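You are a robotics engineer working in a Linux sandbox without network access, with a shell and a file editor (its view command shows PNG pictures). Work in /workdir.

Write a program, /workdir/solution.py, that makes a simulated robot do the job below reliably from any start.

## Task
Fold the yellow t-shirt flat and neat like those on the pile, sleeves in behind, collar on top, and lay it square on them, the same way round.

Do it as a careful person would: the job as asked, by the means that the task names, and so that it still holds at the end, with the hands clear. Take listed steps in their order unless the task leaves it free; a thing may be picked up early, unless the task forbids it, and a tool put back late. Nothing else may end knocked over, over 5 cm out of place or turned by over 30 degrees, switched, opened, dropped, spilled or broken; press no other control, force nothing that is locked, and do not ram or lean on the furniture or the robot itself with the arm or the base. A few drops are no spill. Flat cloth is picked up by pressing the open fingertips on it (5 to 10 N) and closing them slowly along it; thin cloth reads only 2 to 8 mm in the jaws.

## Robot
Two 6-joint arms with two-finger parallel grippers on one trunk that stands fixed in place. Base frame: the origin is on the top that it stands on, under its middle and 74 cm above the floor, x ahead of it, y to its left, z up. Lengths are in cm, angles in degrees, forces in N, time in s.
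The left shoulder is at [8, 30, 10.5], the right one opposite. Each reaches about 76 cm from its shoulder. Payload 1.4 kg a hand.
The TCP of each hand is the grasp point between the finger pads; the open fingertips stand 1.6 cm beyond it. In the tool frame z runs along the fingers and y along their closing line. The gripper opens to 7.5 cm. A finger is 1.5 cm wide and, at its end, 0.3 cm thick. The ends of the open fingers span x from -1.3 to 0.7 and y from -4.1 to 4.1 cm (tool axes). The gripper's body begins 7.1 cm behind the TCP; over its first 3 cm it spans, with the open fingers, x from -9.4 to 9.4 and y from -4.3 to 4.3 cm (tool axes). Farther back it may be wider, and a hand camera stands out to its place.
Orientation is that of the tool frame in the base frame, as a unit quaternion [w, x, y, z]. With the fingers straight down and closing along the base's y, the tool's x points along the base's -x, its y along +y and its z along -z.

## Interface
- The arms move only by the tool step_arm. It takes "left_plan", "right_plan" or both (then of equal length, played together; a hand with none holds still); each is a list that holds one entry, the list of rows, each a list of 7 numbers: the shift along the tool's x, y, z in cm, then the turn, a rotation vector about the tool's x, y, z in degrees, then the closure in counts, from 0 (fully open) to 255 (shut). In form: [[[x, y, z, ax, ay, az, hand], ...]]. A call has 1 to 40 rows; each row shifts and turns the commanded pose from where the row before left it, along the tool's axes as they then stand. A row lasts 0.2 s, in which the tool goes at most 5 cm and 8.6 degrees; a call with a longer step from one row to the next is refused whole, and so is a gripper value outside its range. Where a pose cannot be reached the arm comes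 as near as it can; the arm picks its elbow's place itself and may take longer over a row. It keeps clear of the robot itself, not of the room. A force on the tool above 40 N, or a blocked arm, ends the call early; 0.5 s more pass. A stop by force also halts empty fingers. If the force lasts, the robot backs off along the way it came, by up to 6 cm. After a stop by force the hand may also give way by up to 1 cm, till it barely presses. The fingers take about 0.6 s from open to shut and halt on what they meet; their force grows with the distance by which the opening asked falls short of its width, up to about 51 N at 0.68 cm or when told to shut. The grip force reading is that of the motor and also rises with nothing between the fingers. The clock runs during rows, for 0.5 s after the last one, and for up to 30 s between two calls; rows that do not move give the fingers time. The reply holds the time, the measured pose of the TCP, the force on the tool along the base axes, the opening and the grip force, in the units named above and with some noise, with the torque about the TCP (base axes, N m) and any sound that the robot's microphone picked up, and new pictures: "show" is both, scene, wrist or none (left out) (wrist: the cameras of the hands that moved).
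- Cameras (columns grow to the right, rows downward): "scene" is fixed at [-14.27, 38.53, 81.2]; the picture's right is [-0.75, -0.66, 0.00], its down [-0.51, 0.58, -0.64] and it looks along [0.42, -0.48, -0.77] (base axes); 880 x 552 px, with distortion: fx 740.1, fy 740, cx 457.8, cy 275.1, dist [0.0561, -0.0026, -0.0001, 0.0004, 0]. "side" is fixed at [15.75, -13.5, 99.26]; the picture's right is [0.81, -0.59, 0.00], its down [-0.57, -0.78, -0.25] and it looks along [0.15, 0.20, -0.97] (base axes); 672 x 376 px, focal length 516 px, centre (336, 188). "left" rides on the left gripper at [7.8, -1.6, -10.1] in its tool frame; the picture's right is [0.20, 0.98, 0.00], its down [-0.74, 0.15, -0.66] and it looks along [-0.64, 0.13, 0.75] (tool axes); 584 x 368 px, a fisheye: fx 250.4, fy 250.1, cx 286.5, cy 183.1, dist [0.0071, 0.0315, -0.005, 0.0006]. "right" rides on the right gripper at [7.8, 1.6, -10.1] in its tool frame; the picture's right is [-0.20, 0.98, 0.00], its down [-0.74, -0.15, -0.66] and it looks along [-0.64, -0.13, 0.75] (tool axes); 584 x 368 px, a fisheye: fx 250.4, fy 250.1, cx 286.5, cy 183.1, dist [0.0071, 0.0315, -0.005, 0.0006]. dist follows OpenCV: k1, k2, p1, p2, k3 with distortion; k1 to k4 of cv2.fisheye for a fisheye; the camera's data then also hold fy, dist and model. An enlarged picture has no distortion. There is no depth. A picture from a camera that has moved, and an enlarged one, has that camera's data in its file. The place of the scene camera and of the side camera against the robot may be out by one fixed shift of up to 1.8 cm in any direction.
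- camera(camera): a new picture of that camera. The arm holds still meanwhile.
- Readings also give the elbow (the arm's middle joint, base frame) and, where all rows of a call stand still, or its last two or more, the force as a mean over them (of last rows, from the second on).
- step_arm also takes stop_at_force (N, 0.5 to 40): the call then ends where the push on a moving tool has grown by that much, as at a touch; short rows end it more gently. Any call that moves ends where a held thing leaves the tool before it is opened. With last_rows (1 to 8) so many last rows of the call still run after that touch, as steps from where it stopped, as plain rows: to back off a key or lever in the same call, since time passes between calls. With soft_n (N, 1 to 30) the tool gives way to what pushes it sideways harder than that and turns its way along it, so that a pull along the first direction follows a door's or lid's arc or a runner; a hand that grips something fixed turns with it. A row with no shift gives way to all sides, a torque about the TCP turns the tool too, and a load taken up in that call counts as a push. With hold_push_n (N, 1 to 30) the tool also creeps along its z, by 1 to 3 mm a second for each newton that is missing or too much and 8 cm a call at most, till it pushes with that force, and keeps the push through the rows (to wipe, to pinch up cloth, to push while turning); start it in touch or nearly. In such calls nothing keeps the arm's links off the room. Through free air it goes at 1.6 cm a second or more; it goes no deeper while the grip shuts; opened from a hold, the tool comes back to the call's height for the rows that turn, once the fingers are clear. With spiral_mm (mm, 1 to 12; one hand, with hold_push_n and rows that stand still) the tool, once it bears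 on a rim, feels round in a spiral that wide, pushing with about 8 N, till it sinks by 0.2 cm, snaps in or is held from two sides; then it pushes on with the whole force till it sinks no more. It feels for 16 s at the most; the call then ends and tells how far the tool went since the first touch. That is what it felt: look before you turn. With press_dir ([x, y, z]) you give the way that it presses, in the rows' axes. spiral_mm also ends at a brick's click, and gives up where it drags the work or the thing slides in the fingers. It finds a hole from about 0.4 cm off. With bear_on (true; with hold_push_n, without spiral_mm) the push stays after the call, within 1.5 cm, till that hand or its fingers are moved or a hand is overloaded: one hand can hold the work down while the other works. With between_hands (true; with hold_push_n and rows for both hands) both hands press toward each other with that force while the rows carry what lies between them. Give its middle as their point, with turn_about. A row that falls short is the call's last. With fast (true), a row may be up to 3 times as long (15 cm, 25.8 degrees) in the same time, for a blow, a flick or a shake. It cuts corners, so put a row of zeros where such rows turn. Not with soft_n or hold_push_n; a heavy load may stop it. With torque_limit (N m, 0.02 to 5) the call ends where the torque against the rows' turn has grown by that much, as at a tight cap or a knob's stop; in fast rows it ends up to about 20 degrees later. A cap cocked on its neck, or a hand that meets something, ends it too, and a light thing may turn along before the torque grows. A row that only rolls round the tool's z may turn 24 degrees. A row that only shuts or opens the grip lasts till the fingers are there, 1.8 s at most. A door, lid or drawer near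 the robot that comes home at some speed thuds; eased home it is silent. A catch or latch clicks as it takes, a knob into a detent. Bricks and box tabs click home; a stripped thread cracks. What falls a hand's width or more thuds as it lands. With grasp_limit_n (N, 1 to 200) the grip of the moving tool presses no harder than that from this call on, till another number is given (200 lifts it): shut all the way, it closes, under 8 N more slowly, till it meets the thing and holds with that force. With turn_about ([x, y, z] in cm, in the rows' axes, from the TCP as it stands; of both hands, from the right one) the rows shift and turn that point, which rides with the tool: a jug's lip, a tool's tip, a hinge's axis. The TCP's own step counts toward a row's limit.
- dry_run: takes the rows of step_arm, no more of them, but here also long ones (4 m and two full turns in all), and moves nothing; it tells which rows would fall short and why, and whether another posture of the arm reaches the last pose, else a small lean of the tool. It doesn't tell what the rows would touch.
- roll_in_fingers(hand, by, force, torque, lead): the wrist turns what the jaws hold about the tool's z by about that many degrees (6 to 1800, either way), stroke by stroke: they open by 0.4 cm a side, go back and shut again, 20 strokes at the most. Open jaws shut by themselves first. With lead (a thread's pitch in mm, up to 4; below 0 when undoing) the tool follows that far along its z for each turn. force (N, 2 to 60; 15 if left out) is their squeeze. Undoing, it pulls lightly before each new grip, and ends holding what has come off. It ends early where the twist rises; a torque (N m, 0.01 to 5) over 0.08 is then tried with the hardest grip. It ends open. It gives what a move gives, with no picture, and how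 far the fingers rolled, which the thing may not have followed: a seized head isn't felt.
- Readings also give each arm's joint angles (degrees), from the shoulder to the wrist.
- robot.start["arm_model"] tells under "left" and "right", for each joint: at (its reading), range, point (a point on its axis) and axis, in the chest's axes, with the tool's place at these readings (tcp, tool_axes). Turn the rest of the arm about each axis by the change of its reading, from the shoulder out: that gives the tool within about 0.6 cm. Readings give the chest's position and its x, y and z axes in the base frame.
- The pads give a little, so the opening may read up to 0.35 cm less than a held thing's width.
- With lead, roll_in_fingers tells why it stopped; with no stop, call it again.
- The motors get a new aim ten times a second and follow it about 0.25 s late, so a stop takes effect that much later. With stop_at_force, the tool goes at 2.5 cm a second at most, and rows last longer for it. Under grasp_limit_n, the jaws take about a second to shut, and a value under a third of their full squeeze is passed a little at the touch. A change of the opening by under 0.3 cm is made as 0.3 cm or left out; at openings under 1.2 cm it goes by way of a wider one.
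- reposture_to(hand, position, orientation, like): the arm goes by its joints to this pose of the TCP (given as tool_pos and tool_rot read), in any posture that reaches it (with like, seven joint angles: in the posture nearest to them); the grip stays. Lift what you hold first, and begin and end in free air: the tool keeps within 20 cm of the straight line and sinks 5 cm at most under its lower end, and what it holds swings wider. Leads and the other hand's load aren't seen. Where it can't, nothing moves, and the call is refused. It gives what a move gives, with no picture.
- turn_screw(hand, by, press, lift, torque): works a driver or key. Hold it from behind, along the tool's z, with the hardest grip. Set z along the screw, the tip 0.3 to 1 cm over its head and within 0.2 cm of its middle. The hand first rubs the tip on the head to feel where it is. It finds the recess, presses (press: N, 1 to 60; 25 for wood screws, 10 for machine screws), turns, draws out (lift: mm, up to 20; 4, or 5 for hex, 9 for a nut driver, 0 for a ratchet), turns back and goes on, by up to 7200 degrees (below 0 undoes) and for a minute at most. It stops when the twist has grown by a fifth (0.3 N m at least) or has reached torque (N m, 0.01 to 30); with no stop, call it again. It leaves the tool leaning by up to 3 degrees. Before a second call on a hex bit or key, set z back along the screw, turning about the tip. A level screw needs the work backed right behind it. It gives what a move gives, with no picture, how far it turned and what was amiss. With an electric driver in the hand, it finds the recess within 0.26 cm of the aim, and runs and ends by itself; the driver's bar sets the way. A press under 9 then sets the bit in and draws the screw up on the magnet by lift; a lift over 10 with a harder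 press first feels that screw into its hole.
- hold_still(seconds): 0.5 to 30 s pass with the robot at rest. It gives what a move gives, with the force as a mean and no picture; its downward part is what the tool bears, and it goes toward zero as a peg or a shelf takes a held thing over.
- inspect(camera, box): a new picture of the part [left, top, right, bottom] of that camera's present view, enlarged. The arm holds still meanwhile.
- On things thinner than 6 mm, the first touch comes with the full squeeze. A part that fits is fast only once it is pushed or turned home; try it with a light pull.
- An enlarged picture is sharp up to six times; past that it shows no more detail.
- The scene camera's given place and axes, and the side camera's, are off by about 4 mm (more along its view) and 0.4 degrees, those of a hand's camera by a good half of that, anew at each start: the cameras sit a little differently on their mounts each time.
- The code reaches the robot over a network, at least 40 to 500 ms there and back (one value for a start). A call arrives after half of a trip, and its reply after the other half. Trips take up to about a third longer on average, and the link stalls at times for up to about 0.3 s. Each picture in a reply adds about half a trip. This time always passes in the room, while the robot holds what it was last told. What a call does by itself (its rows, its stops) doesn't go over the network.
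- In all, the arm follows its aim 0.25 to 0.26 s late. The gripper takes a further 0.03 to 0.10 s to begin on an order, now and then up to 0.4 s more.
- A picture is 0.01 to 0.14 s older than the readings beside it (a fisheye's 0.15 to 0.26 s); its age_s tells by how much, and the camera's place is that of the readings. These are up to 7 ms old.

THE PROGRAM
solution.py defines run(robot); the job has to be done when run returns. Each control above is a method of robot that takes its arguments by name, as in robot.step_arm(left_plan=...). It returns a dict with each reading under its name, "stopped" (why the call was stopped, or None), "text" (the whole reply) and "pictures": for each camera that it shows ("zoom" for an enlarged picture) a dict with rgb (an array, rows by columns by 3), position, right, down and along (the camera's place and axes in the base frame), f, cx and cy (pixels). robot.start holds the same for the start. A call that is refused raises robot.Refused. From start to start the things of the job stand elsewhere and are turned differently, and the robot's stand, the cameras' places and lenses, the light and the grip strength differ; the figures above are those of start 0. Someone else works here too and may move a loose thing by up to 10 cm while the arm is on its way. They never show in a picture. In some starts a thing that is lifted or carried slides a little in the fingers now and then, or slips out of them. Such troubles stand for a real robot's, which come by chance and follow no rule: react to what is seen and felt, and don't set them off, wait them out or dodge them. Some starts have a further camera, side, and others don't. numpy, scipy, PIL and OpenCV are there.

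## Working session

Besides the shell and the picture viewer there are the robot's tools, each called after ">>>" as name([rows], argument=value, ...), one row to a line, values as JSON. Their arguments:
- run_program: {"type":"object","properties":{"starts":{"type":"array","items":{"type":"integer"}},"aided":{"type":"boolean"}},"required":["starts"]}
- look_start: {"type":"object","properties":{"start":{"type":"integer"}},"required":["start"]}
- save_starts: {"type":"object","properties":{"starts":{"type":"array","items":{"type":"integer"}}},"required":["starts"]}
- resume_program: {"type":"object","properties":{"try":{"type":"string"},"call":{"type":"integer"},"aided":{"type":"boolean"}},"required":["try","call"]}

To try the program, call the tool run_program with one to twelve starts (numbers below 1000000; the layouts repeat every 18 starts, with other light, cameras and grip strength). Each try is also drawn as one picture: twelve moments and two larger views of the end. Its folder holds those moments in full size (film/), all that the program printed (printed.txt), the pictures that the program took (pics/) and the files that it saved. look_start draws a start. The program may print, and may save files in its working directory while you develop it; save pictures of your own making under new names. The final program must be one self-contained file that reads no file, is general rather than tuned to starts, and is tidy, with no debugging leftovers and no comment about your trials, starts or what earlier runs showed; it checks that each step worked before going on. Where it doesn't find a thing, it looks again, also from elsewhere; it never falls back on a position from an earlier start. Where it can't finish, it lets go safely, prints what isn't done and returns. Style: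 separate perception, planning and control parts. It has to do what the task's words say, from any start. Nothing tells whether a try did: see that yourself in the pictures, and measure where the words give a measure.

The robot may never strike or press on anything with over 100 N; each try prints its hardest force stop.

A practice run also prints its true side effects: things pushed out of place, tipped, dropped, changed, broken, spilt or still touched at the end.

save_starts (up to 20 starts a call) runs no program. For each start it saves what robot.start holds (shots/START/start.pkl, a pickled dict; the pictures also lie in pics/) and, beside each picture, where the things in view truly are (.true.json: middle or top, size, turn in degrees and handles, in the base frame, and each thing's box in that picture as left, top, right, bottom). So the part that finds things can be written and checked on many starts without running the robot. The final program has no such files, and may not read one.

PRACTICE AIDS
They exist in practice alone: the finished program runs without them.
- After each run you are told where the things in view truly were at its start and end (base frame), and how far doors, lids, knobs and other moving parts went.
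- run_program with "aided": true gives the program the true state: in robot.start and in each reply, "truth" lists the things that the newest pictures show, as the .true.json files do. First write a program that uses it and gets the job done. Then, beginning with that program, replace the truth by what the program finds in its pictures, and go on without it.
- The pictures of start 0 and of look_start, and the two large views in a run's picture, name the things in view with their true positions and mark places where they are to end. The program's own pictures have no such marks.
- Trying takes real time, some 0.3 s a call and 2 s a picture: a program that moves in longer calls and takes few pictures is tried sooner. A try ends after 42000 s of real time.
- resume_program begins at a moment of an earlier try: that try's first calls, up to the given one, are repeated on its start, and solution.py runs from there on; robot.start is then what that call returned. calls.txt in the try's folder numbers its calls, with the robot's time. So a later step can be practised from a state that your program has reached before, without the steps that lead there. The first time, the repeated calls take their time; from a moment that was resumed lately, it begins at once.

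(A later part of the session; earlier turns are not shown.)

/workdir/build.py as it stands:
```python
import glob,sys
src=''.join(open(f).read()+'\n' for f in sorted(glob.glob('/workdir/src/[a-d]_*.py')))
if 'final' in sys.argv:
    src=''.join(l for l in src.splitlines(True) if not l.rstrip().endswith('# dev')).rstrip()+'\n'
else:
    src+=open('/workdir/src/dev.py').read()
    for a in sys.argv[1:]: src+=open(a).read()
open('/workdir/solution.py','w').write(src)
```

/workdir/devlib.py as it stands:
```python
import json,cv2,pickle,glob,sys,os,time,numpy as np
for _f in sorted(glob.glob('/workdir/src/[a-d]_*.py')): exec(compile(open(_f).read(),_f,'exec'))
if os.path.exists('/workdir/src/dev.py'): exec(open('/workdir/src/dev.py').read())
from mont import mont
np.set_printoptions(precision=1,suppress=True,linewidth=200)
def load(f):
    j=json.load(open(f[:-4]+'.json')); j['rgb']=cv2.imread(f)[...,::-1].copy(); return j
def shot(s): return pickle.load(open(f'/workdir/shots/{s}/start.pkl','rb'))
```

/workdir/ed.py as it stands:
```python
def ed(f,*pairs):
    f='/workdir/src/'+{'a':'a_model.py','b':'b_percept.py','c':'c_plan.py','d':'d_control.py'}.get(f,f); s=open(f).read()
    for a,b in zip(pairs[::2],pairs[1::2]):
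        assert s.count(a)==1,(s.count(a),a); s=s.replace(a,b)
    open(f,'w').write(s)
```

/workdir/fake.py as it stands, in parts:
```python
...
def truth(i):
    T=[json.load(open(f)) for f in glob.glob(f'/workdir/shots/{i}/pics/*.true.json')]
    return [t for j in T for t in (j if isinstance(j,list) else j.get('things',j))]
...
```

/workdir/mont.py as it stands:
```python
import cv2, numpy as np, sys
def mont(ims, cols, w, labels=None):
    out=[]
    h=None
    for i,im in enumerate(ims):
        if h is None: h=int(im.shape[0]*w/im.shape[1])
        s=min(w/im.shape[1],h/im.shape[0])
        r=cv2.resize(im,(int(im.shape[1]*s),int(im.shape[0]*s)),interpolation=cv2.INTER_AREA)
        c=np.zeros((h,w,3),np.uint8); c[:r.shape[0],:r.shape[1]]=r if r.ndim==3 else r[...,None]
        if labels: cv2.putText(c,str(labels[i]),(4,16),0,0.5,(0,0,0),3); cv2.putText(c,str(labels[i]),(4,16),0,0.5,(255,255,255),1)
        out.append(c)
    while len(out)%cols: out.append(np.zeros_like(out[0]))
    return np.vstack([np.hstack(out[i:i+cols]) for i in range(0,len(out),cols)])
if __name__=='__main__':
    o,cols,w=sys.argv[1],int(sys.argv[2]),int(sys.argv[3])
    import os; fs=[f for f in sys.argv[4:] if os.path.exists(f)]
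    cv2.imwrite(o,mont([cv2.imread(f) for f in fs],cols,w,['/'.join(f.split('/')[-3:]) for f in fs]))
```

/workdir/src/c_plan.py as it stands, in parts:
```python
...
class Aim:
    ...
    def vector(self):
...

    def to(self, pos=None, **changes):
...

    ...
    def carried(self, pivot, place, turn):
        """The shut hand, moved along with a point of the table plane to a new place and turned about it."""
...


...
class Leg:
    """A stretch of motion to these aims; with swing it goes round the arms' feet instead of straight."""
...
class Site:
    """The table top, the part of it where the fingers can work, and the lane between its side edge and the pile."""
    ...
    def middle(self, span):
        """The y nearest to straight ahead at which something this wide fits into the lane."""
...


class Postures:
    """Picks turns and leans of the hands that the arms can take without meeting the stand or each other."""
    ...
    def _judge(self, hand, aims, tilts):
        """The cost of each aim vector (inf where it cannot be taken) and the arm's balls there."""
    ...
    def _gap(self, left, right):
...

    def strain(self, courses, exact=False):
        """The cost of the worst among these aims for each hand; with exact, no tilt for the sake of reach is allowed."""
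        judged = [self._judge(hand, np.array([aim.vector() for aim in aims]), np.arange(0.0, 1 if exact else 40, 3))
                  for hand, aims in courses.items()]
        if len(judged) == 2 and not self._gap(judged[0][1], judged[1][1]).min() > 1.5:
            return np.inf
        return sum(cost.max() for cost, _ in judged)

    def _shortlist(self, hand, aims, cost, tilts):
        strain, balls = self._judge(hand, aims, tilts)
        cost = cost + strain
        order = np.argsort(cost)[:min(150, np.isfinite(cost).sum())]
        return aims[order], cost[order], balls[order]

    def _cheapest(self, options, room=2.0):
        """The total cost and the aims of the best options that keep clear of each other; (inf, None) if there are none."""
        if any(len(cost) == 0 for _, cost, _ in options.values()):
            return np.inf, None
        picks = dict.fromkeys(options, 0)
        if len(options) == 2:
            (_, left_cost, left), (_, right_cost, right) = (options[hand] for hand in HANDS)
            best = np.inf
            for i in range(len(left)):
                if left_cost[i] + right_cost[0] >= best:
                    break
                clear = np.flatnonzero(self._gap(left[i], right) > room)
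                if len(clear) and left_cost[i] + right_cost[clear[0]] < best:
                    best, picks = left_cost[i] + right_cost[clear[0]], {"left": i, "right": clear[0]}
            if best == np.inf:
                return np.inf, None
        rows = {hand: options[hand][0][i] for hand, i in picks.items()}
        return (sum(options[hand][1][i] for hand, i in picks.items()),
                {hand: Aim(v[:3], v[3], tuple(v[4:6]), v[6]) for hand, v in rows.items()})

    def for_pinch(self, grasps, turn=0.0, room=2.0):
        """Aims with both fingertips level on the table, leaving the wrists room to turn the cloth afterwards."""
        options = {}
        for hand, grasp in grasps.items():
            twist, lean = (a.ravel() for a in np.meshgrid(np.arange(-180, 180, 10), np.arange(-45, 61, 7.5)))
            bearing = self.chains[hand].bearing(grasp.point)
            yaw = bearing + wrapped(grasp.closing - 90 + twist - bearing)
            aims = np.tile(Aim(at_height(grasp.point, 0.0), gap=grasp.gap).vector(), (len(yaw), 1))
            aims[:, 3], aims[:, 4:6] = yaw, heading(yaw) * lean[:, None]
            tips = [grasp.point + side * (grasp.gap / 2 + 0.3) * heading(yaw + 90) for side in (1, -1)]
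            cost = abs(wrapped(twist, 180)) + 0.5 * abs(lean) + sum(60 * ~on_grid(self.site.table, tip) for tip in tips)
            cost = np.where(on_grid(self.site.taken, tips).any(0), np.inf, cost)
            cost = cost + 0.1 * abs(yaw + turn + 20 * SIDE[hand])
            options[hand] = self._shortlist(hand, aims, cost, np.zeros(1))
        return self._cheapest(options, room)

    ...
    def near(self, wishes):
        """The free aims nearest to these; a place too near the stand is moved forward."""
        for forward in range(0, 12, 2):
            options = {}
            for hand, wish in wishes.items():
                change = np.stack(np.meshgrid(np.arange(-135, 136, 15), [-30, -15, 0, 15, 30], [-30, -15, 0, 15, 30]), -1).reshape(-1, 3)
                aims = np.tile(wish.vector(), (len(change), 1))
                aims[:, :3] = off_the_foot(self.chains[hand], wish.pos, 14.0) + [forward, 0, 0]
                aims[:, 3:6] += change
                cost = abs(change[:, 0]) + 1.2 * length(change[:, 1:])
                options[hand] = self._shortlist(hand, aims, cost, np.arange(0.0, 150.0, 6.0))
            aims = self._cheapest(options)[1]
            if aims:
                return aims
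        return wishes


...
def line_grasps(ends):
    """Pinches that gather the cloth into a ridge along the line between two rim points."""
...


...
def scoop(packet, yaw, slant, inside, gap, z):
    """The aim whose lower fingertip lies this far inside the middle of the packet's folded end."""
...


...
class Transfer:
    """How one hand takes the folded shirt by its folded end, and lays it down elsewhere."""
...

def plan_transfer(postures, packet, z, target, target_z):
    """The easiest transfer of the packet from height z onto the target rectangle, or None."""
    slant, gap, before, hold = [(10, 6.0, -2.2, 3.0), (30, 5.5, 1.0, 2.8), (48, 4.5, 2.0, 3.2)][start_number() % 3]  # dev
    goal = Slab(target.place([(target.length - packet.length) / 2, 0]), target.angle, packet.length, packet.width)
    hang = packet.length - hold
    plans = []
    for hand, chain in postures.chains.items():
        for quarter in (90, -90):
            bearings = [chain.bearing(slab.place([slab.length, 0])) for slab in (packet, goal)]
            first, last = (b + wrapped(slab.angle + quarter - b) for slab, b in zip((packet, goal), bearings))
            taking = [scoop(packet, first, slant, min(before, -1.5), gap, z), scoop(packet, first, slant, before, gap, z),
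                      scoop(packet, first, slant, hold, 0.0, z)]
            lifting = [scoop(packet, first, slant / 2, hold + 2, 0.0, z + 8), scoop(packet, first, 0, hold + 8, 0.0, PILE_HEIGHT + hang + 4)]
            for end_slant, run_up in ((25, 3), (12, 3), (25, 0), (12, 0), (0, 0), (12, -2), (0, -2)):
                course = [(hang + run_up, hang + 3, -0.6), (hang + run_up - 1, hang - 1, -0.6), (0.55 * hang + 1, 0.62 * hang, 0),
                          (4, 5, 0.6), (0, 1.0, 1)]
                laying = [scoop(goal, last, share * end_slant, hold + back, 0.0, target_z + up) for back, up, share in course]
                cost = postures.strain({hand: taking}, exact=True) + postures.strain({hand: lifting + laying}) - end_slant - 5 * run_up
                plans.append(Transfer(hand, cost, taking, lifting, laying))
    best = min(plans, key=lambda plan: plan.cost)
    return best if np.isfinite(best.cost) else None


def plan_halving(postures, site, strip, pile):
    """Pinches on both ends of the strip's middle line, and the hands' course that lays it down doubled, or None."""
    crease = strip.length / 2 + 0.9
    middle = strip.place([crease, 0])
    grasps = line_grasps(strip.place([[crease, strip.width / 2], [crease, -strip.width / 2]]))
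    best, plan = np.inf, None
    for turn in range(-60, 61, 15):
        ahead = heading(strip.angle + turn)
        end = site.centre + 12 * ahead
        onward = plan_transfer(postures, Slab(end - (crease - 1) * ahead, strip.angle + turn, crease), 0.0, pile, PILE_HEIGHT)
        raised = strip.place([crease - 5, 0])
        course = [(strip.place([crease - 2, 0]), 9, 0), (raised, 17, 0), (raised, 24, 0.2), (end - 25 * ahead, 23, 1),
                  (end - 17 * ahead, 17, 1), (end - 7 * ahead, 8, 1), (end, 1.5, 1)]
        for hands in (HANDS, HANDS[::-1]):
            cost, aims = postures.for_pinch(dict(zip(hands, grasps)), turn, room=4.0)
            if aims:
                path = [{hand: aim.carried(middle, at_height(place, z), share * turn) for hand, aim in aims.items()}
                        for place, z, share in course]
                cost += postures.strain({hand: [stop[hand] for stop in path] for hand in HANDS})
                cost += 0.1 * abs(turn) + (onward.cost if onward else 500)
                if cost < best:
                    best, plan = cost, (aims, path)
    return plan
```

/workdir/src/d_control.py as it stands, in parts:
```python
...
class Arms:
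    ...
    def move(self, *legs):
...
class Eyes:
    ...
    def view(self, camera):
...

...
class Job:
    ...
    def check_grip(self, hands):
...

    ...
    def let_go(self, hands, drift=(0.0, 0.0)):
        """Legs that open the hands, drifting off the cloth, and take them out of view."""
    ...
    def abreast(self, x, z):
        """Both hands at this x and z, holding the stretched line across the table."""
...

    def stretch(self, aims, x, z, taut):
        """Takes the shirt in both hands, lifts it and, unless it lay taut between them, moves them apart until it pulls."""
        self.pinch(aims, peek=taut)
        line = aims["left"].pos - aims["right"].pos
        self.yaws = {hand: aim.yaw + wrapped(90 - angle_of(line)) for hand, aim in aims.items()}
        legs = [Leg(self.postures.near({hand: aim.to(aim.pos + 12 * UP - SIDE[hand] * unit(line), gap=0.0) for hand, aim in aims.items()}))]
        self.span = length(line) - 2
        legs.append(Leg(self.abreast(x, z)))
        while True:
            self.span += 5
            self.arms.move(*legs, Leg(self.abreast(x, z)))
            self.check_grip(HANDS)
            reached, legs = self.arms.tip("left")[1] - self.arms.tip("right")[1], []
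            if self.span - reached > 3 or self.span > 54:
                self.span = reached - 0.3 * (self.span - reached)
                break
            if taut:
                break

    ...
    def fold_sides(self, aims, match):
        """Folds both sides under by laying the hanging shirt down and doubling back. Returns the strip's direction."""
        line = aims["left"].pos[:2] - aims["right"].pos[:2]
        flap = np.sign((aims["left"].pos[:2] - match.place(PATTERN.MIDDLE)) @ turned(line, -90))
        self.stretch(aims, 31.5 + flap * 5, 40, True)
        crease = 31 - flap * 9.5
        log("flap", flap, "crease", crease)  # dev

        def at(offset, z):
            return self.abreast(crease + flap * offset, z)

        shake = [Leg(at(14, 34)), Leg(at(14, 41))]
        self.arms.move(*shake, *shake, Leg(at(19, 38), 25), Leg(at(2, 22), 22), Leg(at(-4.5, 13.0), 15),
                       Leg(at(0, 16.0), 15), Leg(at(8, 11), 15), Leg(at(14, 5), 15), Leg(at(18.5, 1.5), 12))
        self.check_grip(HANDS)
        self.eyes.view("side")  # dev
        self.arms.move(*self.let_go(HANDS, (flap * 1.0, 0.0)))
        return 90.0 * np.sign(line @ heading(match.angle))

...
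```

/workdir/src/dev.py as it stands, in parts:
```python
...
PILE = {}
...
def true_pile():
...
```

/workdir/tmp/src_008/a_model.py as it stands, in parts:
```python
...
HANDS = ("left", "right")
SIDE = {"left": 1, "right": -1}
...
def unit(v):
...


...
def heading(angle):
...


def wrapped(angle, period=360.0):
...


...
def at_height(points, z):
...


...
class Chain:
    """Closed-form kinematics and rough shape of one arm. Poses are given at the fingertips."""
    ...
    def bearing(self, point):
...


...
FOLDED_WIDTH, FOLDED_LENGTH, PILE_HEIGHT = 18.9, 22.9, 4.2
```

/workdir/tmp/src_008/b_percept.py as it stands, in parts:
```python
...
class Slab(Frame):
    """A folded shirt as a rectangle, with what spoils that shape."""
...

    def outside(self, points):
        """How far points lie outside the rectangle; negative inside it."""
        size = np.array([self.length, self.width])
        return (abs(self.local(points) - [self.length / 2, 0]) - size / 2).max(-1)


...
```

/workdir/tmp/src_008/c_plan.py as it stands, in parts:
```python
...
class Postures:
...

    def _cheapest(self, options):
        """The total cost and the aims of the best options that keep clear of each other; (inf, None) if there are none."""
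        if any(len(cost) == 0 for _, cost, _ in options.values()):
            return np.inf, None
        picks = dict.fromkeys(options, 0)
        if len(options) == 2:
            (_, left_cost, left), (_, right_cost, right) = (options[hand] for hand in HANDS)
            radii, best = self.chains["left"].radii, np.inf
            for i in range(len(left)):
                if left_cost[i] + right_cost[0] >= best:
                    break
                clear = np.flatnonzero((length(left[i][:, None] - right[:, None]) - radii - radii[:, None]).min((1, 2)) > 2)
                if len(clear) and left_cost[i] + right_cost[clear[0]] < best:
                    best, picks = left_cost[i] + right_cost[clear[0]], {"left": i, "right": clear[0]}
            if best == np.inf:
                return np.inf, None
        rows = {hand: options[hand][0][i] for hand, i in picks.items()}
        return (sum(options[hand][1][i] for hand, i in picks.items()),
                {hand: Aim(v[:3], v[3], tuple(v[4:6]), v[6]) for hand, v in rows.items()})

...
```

```bash
cd /workdir && cat > tmp/t.py <<'E'
exec(open('devlib.py').read())
st=shot(0); ch={h:Chain(h,st['arm_model'][h],np.array(st['chest position'])) for h in HANDS}
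pile=Slab(np.array([12.6,52]),-3.); site=Site((50,-35,78),pile); po=Postures(ch,site)
strip=Slab(np.array([31.,-22]),90.,42.4,19.5)
crease=22; grasps = line_grasps(strip.place([[crease, strip.width / 2], [crease, -strip.width / 2]])); print(grasps)
for room in (2,3,4):
  for hands in (HANDS,HANDS[::-1]):
    c,a=po.for_pinch(dict(zip(hands,grasps)),0,room); print(room,c,a and {h:x.vector() for h,x in a.items()})
c,aims=po.for_pinch(dict(zip(HANDS[::-1],grasps)),30,3)
for turn in (0,30,45,60):
  for place,z in (((31,-5),9),((31,-5),24),((38,-10),23),((31,-13),23),((25,10),1.5)):
    A={h:a.carried(strip.place([22,0]),np.r_[place,z],turn) for h,a in aims.items()}
    J=[po._judge(h,A[h].vector()[None],np.arange(0,40,3.)) for h in HANDS]
    print(turn,place,z,[j[0] for j in J],po._gap(J[0][1],J[1][1]))
E
python tmp/t.py
```

```text
[Grasp(point=array([22.9,  0. ]), closing=np.float64(90.0), gap=4.2), Grasp(point=array([39.1,  0. ]), closing=np.float64(90.0), gap=4.2)]
2 26.25 {'left': array([22.9,  0. ,  0. ,  0. , 15. ,  0. ,  4.2]), 'right': array([ 39.1,   0. ,   0. , -10. ,  -7.4,   1.3,   4.2])}
2 26.25 {'left': array([39.1,  0. ,  0. , -0. ,  0. , -0. ,  4.2]), 'right': array([ 22.9,   0. ,   0. , -10. ,  22.2,  -3.9,   4.2])}
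3 37.25 {'left': array([22.9,  0. ,  0. ,  0. , 15. ,  0. ,  4.2]), 'right': array([ 39.1,   0. ,   0. , -20. ,  -7. ,   2.6,   4.2])}
3 37.25 {'left': array([39.1,  0. ,  0. , 20. , -7. , -2.6,  4.2]), 'right': array([22.9,  0. ,  0. ,  0. , 15. ,  0. ,  4.2])}
4 46.43287202652756 {'left': array([22.9,  0. ,  0. ,  0. , 22.5,  0. ,  4.2]), 'right': array([ 39.1,   0. ,   0. , -20. ,  -7. ,   2.6,   4.2])}
4 46.43287202652756 {'left': array([39.1,  0. ,  0. , 20. , -7. , -2.6,  4.2]), 'right': array([22.9,  0. ,  0. ,  0. , 22.5,  0. ,  4.2])}
0 (31, -5) 9 [array([3.6]), array([0.])] [1.2]
0 (31, -5) 24 [array([10.8]), array([5.])] [-0.4]
0 (38, -10) 23 [array([inf]), array([0.9])] [nan]
0 (31, -13) 23 [array([inf]), array([2.7])] [-0.2]
0 (25, 10) 1.5 [array([0.]), array([2.5])] [2.3]
30 (31, -5) 9 [array([0.9]), array([0.])] [3.4]
30 (31, -5) 24 [array([8.1]), array([0.])] [0.8]
30 (38, -10) 23 [array([11.7]), array([0.])] [0.8]
30 (31, -13) 23 [array([9.9]), array([0.])] [1.5]
30 (25, 10) 1.5 [array([0.]), array([inf])] [3.6]
45 (31, -5) 9 [array([0.]), array([0.])] [3.6]
45 (31, -5) 24 [array([7.2]), array([0.])] [2.4]
45 (38, -10) 23 [array([9.9]), array([0.])] [2.4]
45 (31, -13) 23 [array([8.3]), array([0.])] [3.3]
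45 (25, 10) 1.5 [array([0.]), array([inf])] [3.6]
60 (31, -5) 9 [array([4.4]), array([0.])] [3.6]
60 (31, -5) 24 [array([10.7]), array([0.])] [3.9]
60 (38, -10) 23 [array([11.8]), array([0.])] [4.1]
60 (31, -13) 23 [array([15.2]), array([0.])] [4.9]
60 (25, 10) 1.5 [array([0.]), array([0.])] [3.6]
```

```bash
cd /workdir && python - <<'E'
from ed import ed
s=open('src/c_plan.py').read()
ed('c',s[s.index('    def strain'):s.index('    def _shortlist')],'''    def strain(self, hand, aims, exact=False):
        """The cost of the worst among these aims; with exact, no tilt for the sake of reach is allowed."""
        return self._judge(hand, np.array([aim.vector() for aim in aims]), np.arange(0.0, 1 if exact else 45, 3))[0].max()

    def splayed(self, aims):
        """The cost and the aims of two hands, leant toward each other just so far that their bodies keep clear."""
        extra = np.stack(np.meshgrid(*[np.arange(-12, 43, 6)] * 2), -1).reshape(-1, 2)
        line = unit(aims["left"].pos - aims["right"].pos)[:2]
        cost, rows, balls = 0.2 * abs(extra).sum(1), {}, []
        for hand, lean in zip(HANDS, extra.T):
            rows[hand] = np.tile(aims[hand].vector(), (len(extra), 1))
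            rows[hand][:, 4:6] -= SIDE[hand] * lean[:, None] * line
            strain, shape = self._judge(hand, rows[hand], np.arange(0.0, 50, 3))
            cost = cost + strain
            balls.append(shape)
        cost = np.where(self._gap(*balls) > 2.5, cost, np.inf)
        best = np.argmin(cost)
        return cost[best], {hand: aims[hand].to(lean=tuple(rows[hand][best, 4:6])) for hand in HANDS}

''',
'postures.strain({hand: taking}, exact=True) + postures.strain({hand: lifting + laying})','postures.strain(hand, taking, exact=True) + postures.strain(hand, lifting + laying)',
s[s.index('    best, plan = np.inf, None\n    for turn in range(-60'):],'''    raised = strip.place([crease - 5, 0])
    pinches = [postures.for_pinch(dict(zip(hands, grasps)), twist_cost=2.0) for hands in (HANDS, HANDS[::-1])]
    best, plan = np.inf, None
    for turn in range(-60, 61, 15):
        ahead = heading(strip.angle + turn)
        end = np.array([site.centre[0] + 8 * ahead[0], middle[1] + 12 * ahead[1]])
        onward = plan_transfer(postures, Slab(end - (crease - 1) * ahead, strip.angle + turn, crease), 0.0, pile, PILE_HEIGHT)
        course = [(strip.place([crease - 2, 0]), 9, 0), (raised, 17, 0.15), (raised, 23.5, 0.5), (end - 25 * ahead, 22.5, 1),
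                  (end - 17 * ahead, 17, 1), (end - 7 * ahead, 8, 1), (end, 1.5, 1)]
        for cost, aims in pinches:
            if aims:
                costs, path = zip(*(postures.splayed({hand: aim.carried(middle, at_height(place, z), share * turn)
                                                      for hand, aim in aims.items()}) for place, z, share in course))
                cost += 0.3 * sum(costs) + 0.1 * abs(turn) + (onward.cost if onward else 500)
                if cost < best:
                    best, plan = cost, (aims, path)
    return plan
''',
'def for_pinch(self, grasps, turn=0.0, room=2.0):','def for_pinch(self, grasps, turn=0.0, twist_cost=1.0):',
'cost = abs(wrapped(twist, 180))','cost = twist_cost * abs(wrapped(twist, 180))',
'def _cheapest(self, options, room=2.0):','def _cheapest(self, options):','right) > room)','right) > 2.2)','_cheapest(options, room)','_cheapest(options)')
s=open('src/d_control.py').read()
ed('d',s[s.index('        self.stretch(aims, 31.5 + flap * 5'):s.index('''        self.check_grip(HANDS)
        self.eyes.view("side")  # dev
        self.arms.move(*self.let_go(HANDS, (flap''')],'''        turning = 29.6 - flap * 9.6
        self.stretch(aims, turning + flap * 15, 40, True)

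        def at(offset, z):
            return self.abreast(turning + flap * offset, z)

        shake = [Leg(at(15, 34)), Leg(at(15, 41))]
        self.arms.move(*shake, *shake, Leg(at(22, 38), 25), Leg(at(4, 21), 22), Leg(at(0, 16), 15), Leg(at(0, 16)),
                       Leg(at(8, 12.5), 15), Leg(at(14.5, 5.5), 15), Leg(at(19.2, 1.5), 12))
''')
E
python build.py; for s in 0 1 9 27 11 7 12; do echo == $s; ( time python fake.py $s heap,down,up,strip,pack,pack ) 2>&1 | grep -v '^$\|user\|sys' | tail -12; grep -c TROUBLE tmp/fake_start$s/log.txt; grep slab tmp/fake_start$s/log.txt | head -2| cut -c1-100; done
```

```text
== 0
real	0m3.203s
0
   slab [31.6 17.5] -93.2 strip 42.7x19.0 tp-0.0 sk0.0 ov0.1 f0.98 c0.0
   slab [43.9 -1.9] -153.1 packet 22.6x18.9 tp-0.0 sk0.0 ov0.1 f0.96 c0.0
== 1
         ~~~~~^^^^^^^^^^^^^^^^^^^^^^^^^^^^^^^^^^^^^^^^^^^^^^^^^
  File "/workdir/solution.py", line 1219, in run
    try: Job(robot).work()  # dev
         ~~~~~~~~~~~~~~~^^
  File "/workdir/solution.py", line 1205, in work
    self.transfer(plan)
    ~~~~~~~~~~~~~^^^^^^
  File "/workdir/solution.py", line 1128, in transfer
    hand = plan.hand
           ^^^^^^^^^
AttributeError: 'NoneType' object has no attribute 'hand'
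real	0m3.171s
0
   slab [ 28.5 -25.3] 88.5 strip 42.0x18.7 tp0.0 sk0.1 ov0.1 f0.98 c-0.2
   slab [19.2 -7.6] 28.7 packet 22.3x18.6 tp0.1 sk-0.0 ov0.1 f0.96 c-0.2
== 9
         ~~~~~^^^^^^^^^^^^^^^^^^^^^^^^^^^^^^^^^^^^^^^^^^^^^^^^^
  File "/workdir/solution.py", line 1219, in run
    try: Job(robot).work()  # dev
         ~~~~~~~~~~~~~~~^^
  File "/workdir/solution.py", line 1205, in work
    self.transfer(plan)
    ~~~~~~~~~~~~~^^^^^^
  File "/workdir/solution.py", line 1128, in transfer
    hand = plan.hand
           ^^^^^^^^^
AttributeError: 'NoneType' object has no attribute 'hand'
real	0m3.099s
0
   slab [ 30.5 -23.4] 87.0 strip 42.4x18.9 tp0.0 sk-0.0 ov0.2 f0.98 c0.0
   slab [21.6 -6.7] 42.4 packet 22.5x18.9 tp-0.1 sk-0.0 ov0.2 f0.96 c0.0
== 27
         ~~~~~^^^^^^^^^^^^^^^^^^^^^^^^^^^^^^^^^^^^^^^^^^^^^^^^^
  File "/workdir/solution.py", line 1219, in run
    try: Job(robot).work()  # dev
         ~~~~~~~~~~~~~~~^^
  File "/workdir/solution.py", line 1205, in work
    self.transfer(plan)
    ~~~~~~~~~~~~~^^^^^^
  File "/workdir/solution.py", line 1128, in transfer
    hand = plan.hand
           ^^^^^^^^^
AttributeError: 'NoneType' object has no attribute 'hand'
real	0m3.146s
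0
   slab [ 31.1 -25.9] 91.6 strip 41.9x18.5 tp0.0 sk-0.0 ov0.1 f0.98 c-0.2
   slab [20.  -8.4] 31.9 packet 22.0x18.5 tp0.1 sk0.0 ov0.1 f0.96 c0.0
== 11
         ~~~~~^^^^^^^^^^^^^^^^^^^^^^^^^^^^^^^^^^^^^^^^^^^^^^^^^
  File "/workdir/solution.py", line 1219, in run
    try: Job(robot).work()  # dev
         ~~~~~~~~~~~~~~~^^
  File "/workdir/solution.py", line 1205, in work
    self.transfer(plan)
    ~~~~~~~~~~~~~^^^^^^
  File "/workdir/solution.py", line 1128, in transfer
    hand = plan.hand
           ^^^^^^^^^
AttributeError: 'NoneType' object has no attribute 'hand'
real	0m3.366s
0
   slab [ 30.2 -24.2] 87.8 strip 42.1x18.7 tp-0.1 sk0.0 ov0.1 f0.98 c-0.2
   slab [ 26.2 -12. ] 87.1 packet 22.2x18.6 tp0.0 sk0.0 ov0.1 f0.97 c0.0
== 7
t 45.8 left WALL 56.4
real	0m3.415s
0
   slab [ 31.6 -23.9] 89.6 strip 42.4x18.7 tp0.0 sk-0.0 ov0.1 f0.98 c0.0
   slab [37.2 -8.5] 134.7 packet 22.3x18.7 tp-0.1 sk0.1 ov0.1 f0.96 c0.0
== 12
real	0m3.395s
0
   slab [31.2 18.6] -93.5 strip 41.9x18.6 tp0.1 sk0.0 ov0.1 f0.98 c0.0
   slab [38.9  2.2] -153.5 packet 22.2x18.5 tp0.1 sk-0.0 ov0.1 f0.97 c-0.2
```

```bash
cd /workdir && cat > tmp/t.py <<'E'
exec(open('devlib.py').read())
from fake import truth
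st=shot(0); ch={h:Chain(h,st['arm_model'][h],np.array(st['chest position'])) for h in HANDS}
for s in range(18):
    t=[t for t in truth(s) if 'teal' in t['name']][0]; PILE.update(t); pile=true_pile(); site=Site((50,-80,78),pile); po=Postures(ch,site)
    hand='left' if s!=9 else 'right'; out=''
    for q in (90,-90):
      b=ch[hand].bearing(pile.place([22.9,0])); last=b+wrapped(pile.angle+q-b); hang=19.3;hold=3
      for es,ru in ((25,3),(0,0)):
        course = [(hang + ru, hang + 3, -0.6), (hang + ru - 1, hang - 1, -0.6), (0.55 * hang + 1, 0.62 * hang, 0),(4, 5, 0.6), (0, 1.0, 1)]
        c=po._judge(hand,np.array([scoop(pile,last,sh*es,hold+bk,0,4.2+up).vector() for bk,up,sh in course]),np.arange(0,45,3.))[0]
        out+=' '+','.join('%2.0f'%v if v<999 else ' x' for v in c)
    for v in range(3):
        start_number=lambda: v; out+=' |'
        for a in range(-180,180,30):
            p=plan_transfer(po,Slab(np.array([30,-2])-11*heading(a),a,22.3),0,pile,4.2); out+='#' if p else '.'
    print('%2d'%s,out)
E
python tmp/t.py
```

```text
 0  10, 6, 2, 1, 3  9, 6, 2, 0, 0  x, x, x, x,23  x, x, x, x, x |##........## |##........## |..........#.
 1   x, x, 2, 2, 4  x,12, 2, 0, 0  x, x, 6, 4, 4  x, x, 6, 2, 1 |............ |............ |............
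 2   9, 6, 2, 1, 2  9, 6, 2, 0, 0  x, x, x, x, x  x, x, x, x, x |##........## |##........## |..........#.
 3   9, 4, 2, 3, 4 10, 6, 2, 0, 0  x, x,13,10,12 26,22,13, 8, 7 |##.....##### |##......#### |.........##.
 4  11, 7, 2, 1, 2 10, 6, 2, 0, 0  x, x, x, x,24  x, x, x, x, x |##........## |##........## |..........#.
 5  10, 7, 2, 0, 1  9, 6, 2, 0, 0  x, x, x, x, x  x, x, x, x, x |##........## |##........## |..........#.
 6  13, 7, 2, 2, 4 11, 7, 2, 0, 0  x, x,20,12,12 34,33,20,11, 9 |##.....##### |##......#### |.........##.
 7  12, 9, 2, 0, 0  9, 6, 2, 0, 0  x, x, x, x, x  x, x, x, x, x |##........## |##........## |..........#.
 8   8, 4, 2, 3, 5 10, 6, 2, 0, 0 27,26,10, 9,10 22,19,10, 6, 5 |##.....##### |##......#### |.........##.
 9  11, 8, 2, 0, 0  9, 6, 2, 0, 0  x, x, x, x, x  x, x, x, x, x |.#####...... |.####....... |..##........
10   x,15, 2, 1, 3 12, 8, 2, 0, 0  x, x,28,13,12  x,37,28,12,11 |##.....##### |##......#### |.........##.
11   x, x, 3, 1, 2  x, x, 3, 0, 0  x, x, 7, 3, 3  x, x, 7, 2, 1 |............ |............ |............
12   9, 6, 2, 1, 3  9, 6, 2, 0, 0  x, x, x, x,33  x, x, x, x, x |##........## |##........## |..........#.
13   x, x, 3, 2, 3  x, x, 3, 0, 0  x, x, 2, 2, 4  x,12, 2, 0, 0 |............ |............ |............
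14  13, 9, 2, 1, 3 11, 8, 2, 0, 0  x, x, x,15,14  x, x, x,26,12 |##........## |##........## |..........#.
15  13, 8, 2, 1, 3 11, 8, 2, 0, 0  x, x,30,14,13  x, x,30,13,11 |##........## |##........## |..........#.
16   x, x, 2, 1, 3  x,10, 2, 0, 0  x, x,14, 8, 9  x, x,14, 7, 6 |##........## |##........## |..........#.
17   8, 4, 2, 3, 4  9, 6, 2, 0, 0  x, x,23,13,13  x, x,23,11,10 |##........## |##........## |..........#.
```

```bash
cd /workdir && python - <<'E'
from ed import ed
ed('b','''    def outside(self, points):''','''    def middle(self):
        return self.place([self.length / 2, 0])

    def seen_along(self, turn):
        """The same rectangle with its x axis turned by 0 or a quarter turn."""
        along, across = (self.width, self.length) if turn else (self.length, self.width)
        return Slab(self.middle() - along / 2 * heading(self.angle + turn), self.angle + turn, along, across)

    def outside(self, points):''')
s=open('src/c_plan.py').read()
ed('c',s[s.index('def plan_transfer'):s.index('def plan_halving')],'''def transfers(postures, hand, packet, z, goal, goal_z):
    """The ways in which a hand can take the packet at height z by its far end and lay it on the goal."""
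    slant, gap, before, hold = [(10, 6.0, -2.2, 3.0), (28, 5.5, 1.0, 2.8), (42, 4.8, 2.0, 3.2)][start_number() % 3]  # dev
    hang = packet.length - hold
    bearings = [postures.chains[hand].bearing(slab.place([slab.length, 0])) for slab in (packet, goal)]
    for quarter in (90, -90):
        first, last = (b + wrapped(slab.angle + quarter - b) for slab, b in zip((packet, goal), bearings))
        taking = [scoop(packet, first, slant, min(before, -1.5), gap, z), scoop(packet, first, slant, before, gap, z),
                  scoop(packet, first, slant, hold, 0.0, z)]
        lifting = [scoop(packet, first, slant / 2, hold + 2, 0.0, z + 8), scoop(packet, first, 0, hold + 8, 0.0, PILE_HEIGHT + hang + 4)]
        cost = postures.strain(hand, taking, exact=True) + postures.strain(hand, lifting)
        for end_slant, run_up in ((25, 3), (12, 3), (25, 0), (12, 0), (0, 0)) if cost < np.inf else ():
            course = [(hang + run_up, hang + 3, 0), (hang + run_up - 1, hang - 1, 0), (0.55 * hang + 1, 0.62 * hang, 0),
                      (4, 5, 0.6), (0, 1.0, 1)]
            laying = [scoop(goal, last, share * end_slant, hold + back, 0.0, goal_z + up) for back, up, share in course]
            yield Transfer(hand, cost + postures.strain(hand, laying) - end_slant - 5 * run_up, taking, lifting, laying)


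def plan_transfer(postures, packet, z, target, target_z):
    """The best transfer of the packet from height z onto the target rectangle, by its folded end if possible; or None."""
    goal = replace(packet, origin=target.place([(target.length - packet.length) / 2, 0]), angle=target.angle)
    plans = [replace(plan, cost=plan.cost + abs(turn)) for turn in (0, 90, -90) for hand in HANDS
             for plan in transfers(postures, hand, packet.seen_along(turn), z, goal.seen_along(turn), target_z)]
    return min((plan for plan in plans if plan.cost < np.inf), key=lambda plan: plan.cost, default=None)


''')
E
python build.py; for s in 0 1 9 27 11 7 13 16 2 5; do echo == $s; ( time python fake.py $s heap,down,up,strip,pack,pack ) 2>&1 | grep -v '^$\|user\|sys' | tail -5; grep -c TROUBLE tmp/fake_start$s/log.txt; grep slab tmp/fake_start$s/log.txt | head -2| cut -c1-100; done
```

```text
== 0
real	0m3.259s
0
   slab [31.6 17.5] -93.2 strip 42.7x19.0 tp-0.0 sk0.0 ov0.1 f0.98 c0.0
   slab [43.9 -1.9] -153.1 packet 22.6x18.9 tp-0.0 sk0.0 ov0.1 f0.96 c0.0
== 1
t 57.0 right WALL 57.3
real	0m3.213s
0
   slab [ 28.5 -25.3] 88.5 strip 42.0x18.7 tp0.0 sk0.1 ov0.1 f0.98 c-0.2
   slab [19.2 -7.6] 28.7 packet 22.3x18.6 tp0.1 sk-0.0 ov0.1 f0.96 c-0.2
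== 9
t 55.8 right WALL 57.7
t 72.4 right REACH [ 18. -46.  14.] -7.0
real	0m3.298s
0
   slab [ 30.5 -23.4] 87.0 strip 42.4x18.9 tp0.0 sk-0.0 ov0.2 f0.98 c0.0
   slab [21.6 -6.7] 42.4 packet 22.5x18.9 tp-0.1 sk-0.0 ov0.2 f0.96 c0.0
== 27
t 45.6 ARMS row 4 0.8
t 55.4 right WALL 56.5
t 71.2 right REACH [ 18. -46.  14.] -5.0
real	0m3.260s
0
   slab [ 31.1 -25.9] 91.6 strip 41.9x18.5 tp0.0 sk-0.0 ov0.1 f0.98 c-0.2
   slab [20.  -8.4] 31.9 packet 22.0x18.5 tp0.1 sk0.0 ov0.1 f0.96 c0.0
== 11
t 37.6 right REACH [ 21. -23.  39.] -166.0
t 37.6 right STAND [ 21. -23.  39.] -1.4
real	0m3.132s
0
   slab [ 30.2 -24.2] 87.8 strip 42.1x18.7 tp-0.1 sk0.0 ov0.1 f0.98 c-0.2
   slab [16.  -6.8] 28.2 packet 22.1x18.6 tp-0.0 sk-0.1 ov0.1 f0.97 c0.0
== 7
t 45.8 left WALL 56.4
real	0m3.114s
0
   slab [ 31.6 -23.9] 89.6 strip 42.4x18.7 tp0.0 sk-0.0 ov0.1 f0.98 c0.0
   slab [37.2 -8.5] 134.7 packet 22.3x18.7 tp-0.1 sk0.1 ov0.1 f0.96 c0.0
== 13
t 56.4 right WALL 56.7
real	0m3.219s
0
   slab [ 29.3 -25.8] 91.3 strip 42.4x18.8 tp-0.0 sk0.0 ov0.2 f0.98 c0.0
   slab [19.7 -8. ] 31.6 packet 22.4x18.8 tp0.1 sk0.0 ov0.1 f0.96 c0.0
== 16
t 46.2 ARMS row 4 0.6
real	0m3.194s
0
   slab [29.7 19. ] -93.2 strip 41.9x18.6 tp0.0 sk0.0 ov0.2 f0.98 c0.0
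   slab [40.2  3.7] -137.8 packet 22.1x18.6 tp-0.0 sk0.1 ov0.1 f0.96 c-0.2
== 2
t 46.8 ARMS row 4 -0.1
real	0m3.122s
0
   slab [30.5 16.4] -87.8 strip 42.2x18.7 tp-0.1 sk0.1 ov0.2 f0.98 c0.0
   slab [40.   0.1] -147.3 packet 22.2x18.7 tp0.1 sk0.0 ov0.2 f0.97 c-0.2
== 5
t 48.6 right STAND [21. -1. -1.] 0.9
real	0m3.082s
0
   slab [ 28.6 -23.3] 89.3 strip 42.2x18.7 tp-0.1 sk-0.1 ov0.2 f0.98 c0.0
   slab [36.4 -8.3] 134.3 packet 22.2x18.6 tp-0.0 sk-0.1 ov0.1 f0.96 c0.0
```

```bash
cd /workdir && python mont.py tmp/a.jpg 2 760 shots/9/pics/000_scene.png shots/9/pics/000_side.png shots/9/pics/000_left.png shots/9/pics/000_right.png
```

```text
(no output)
```

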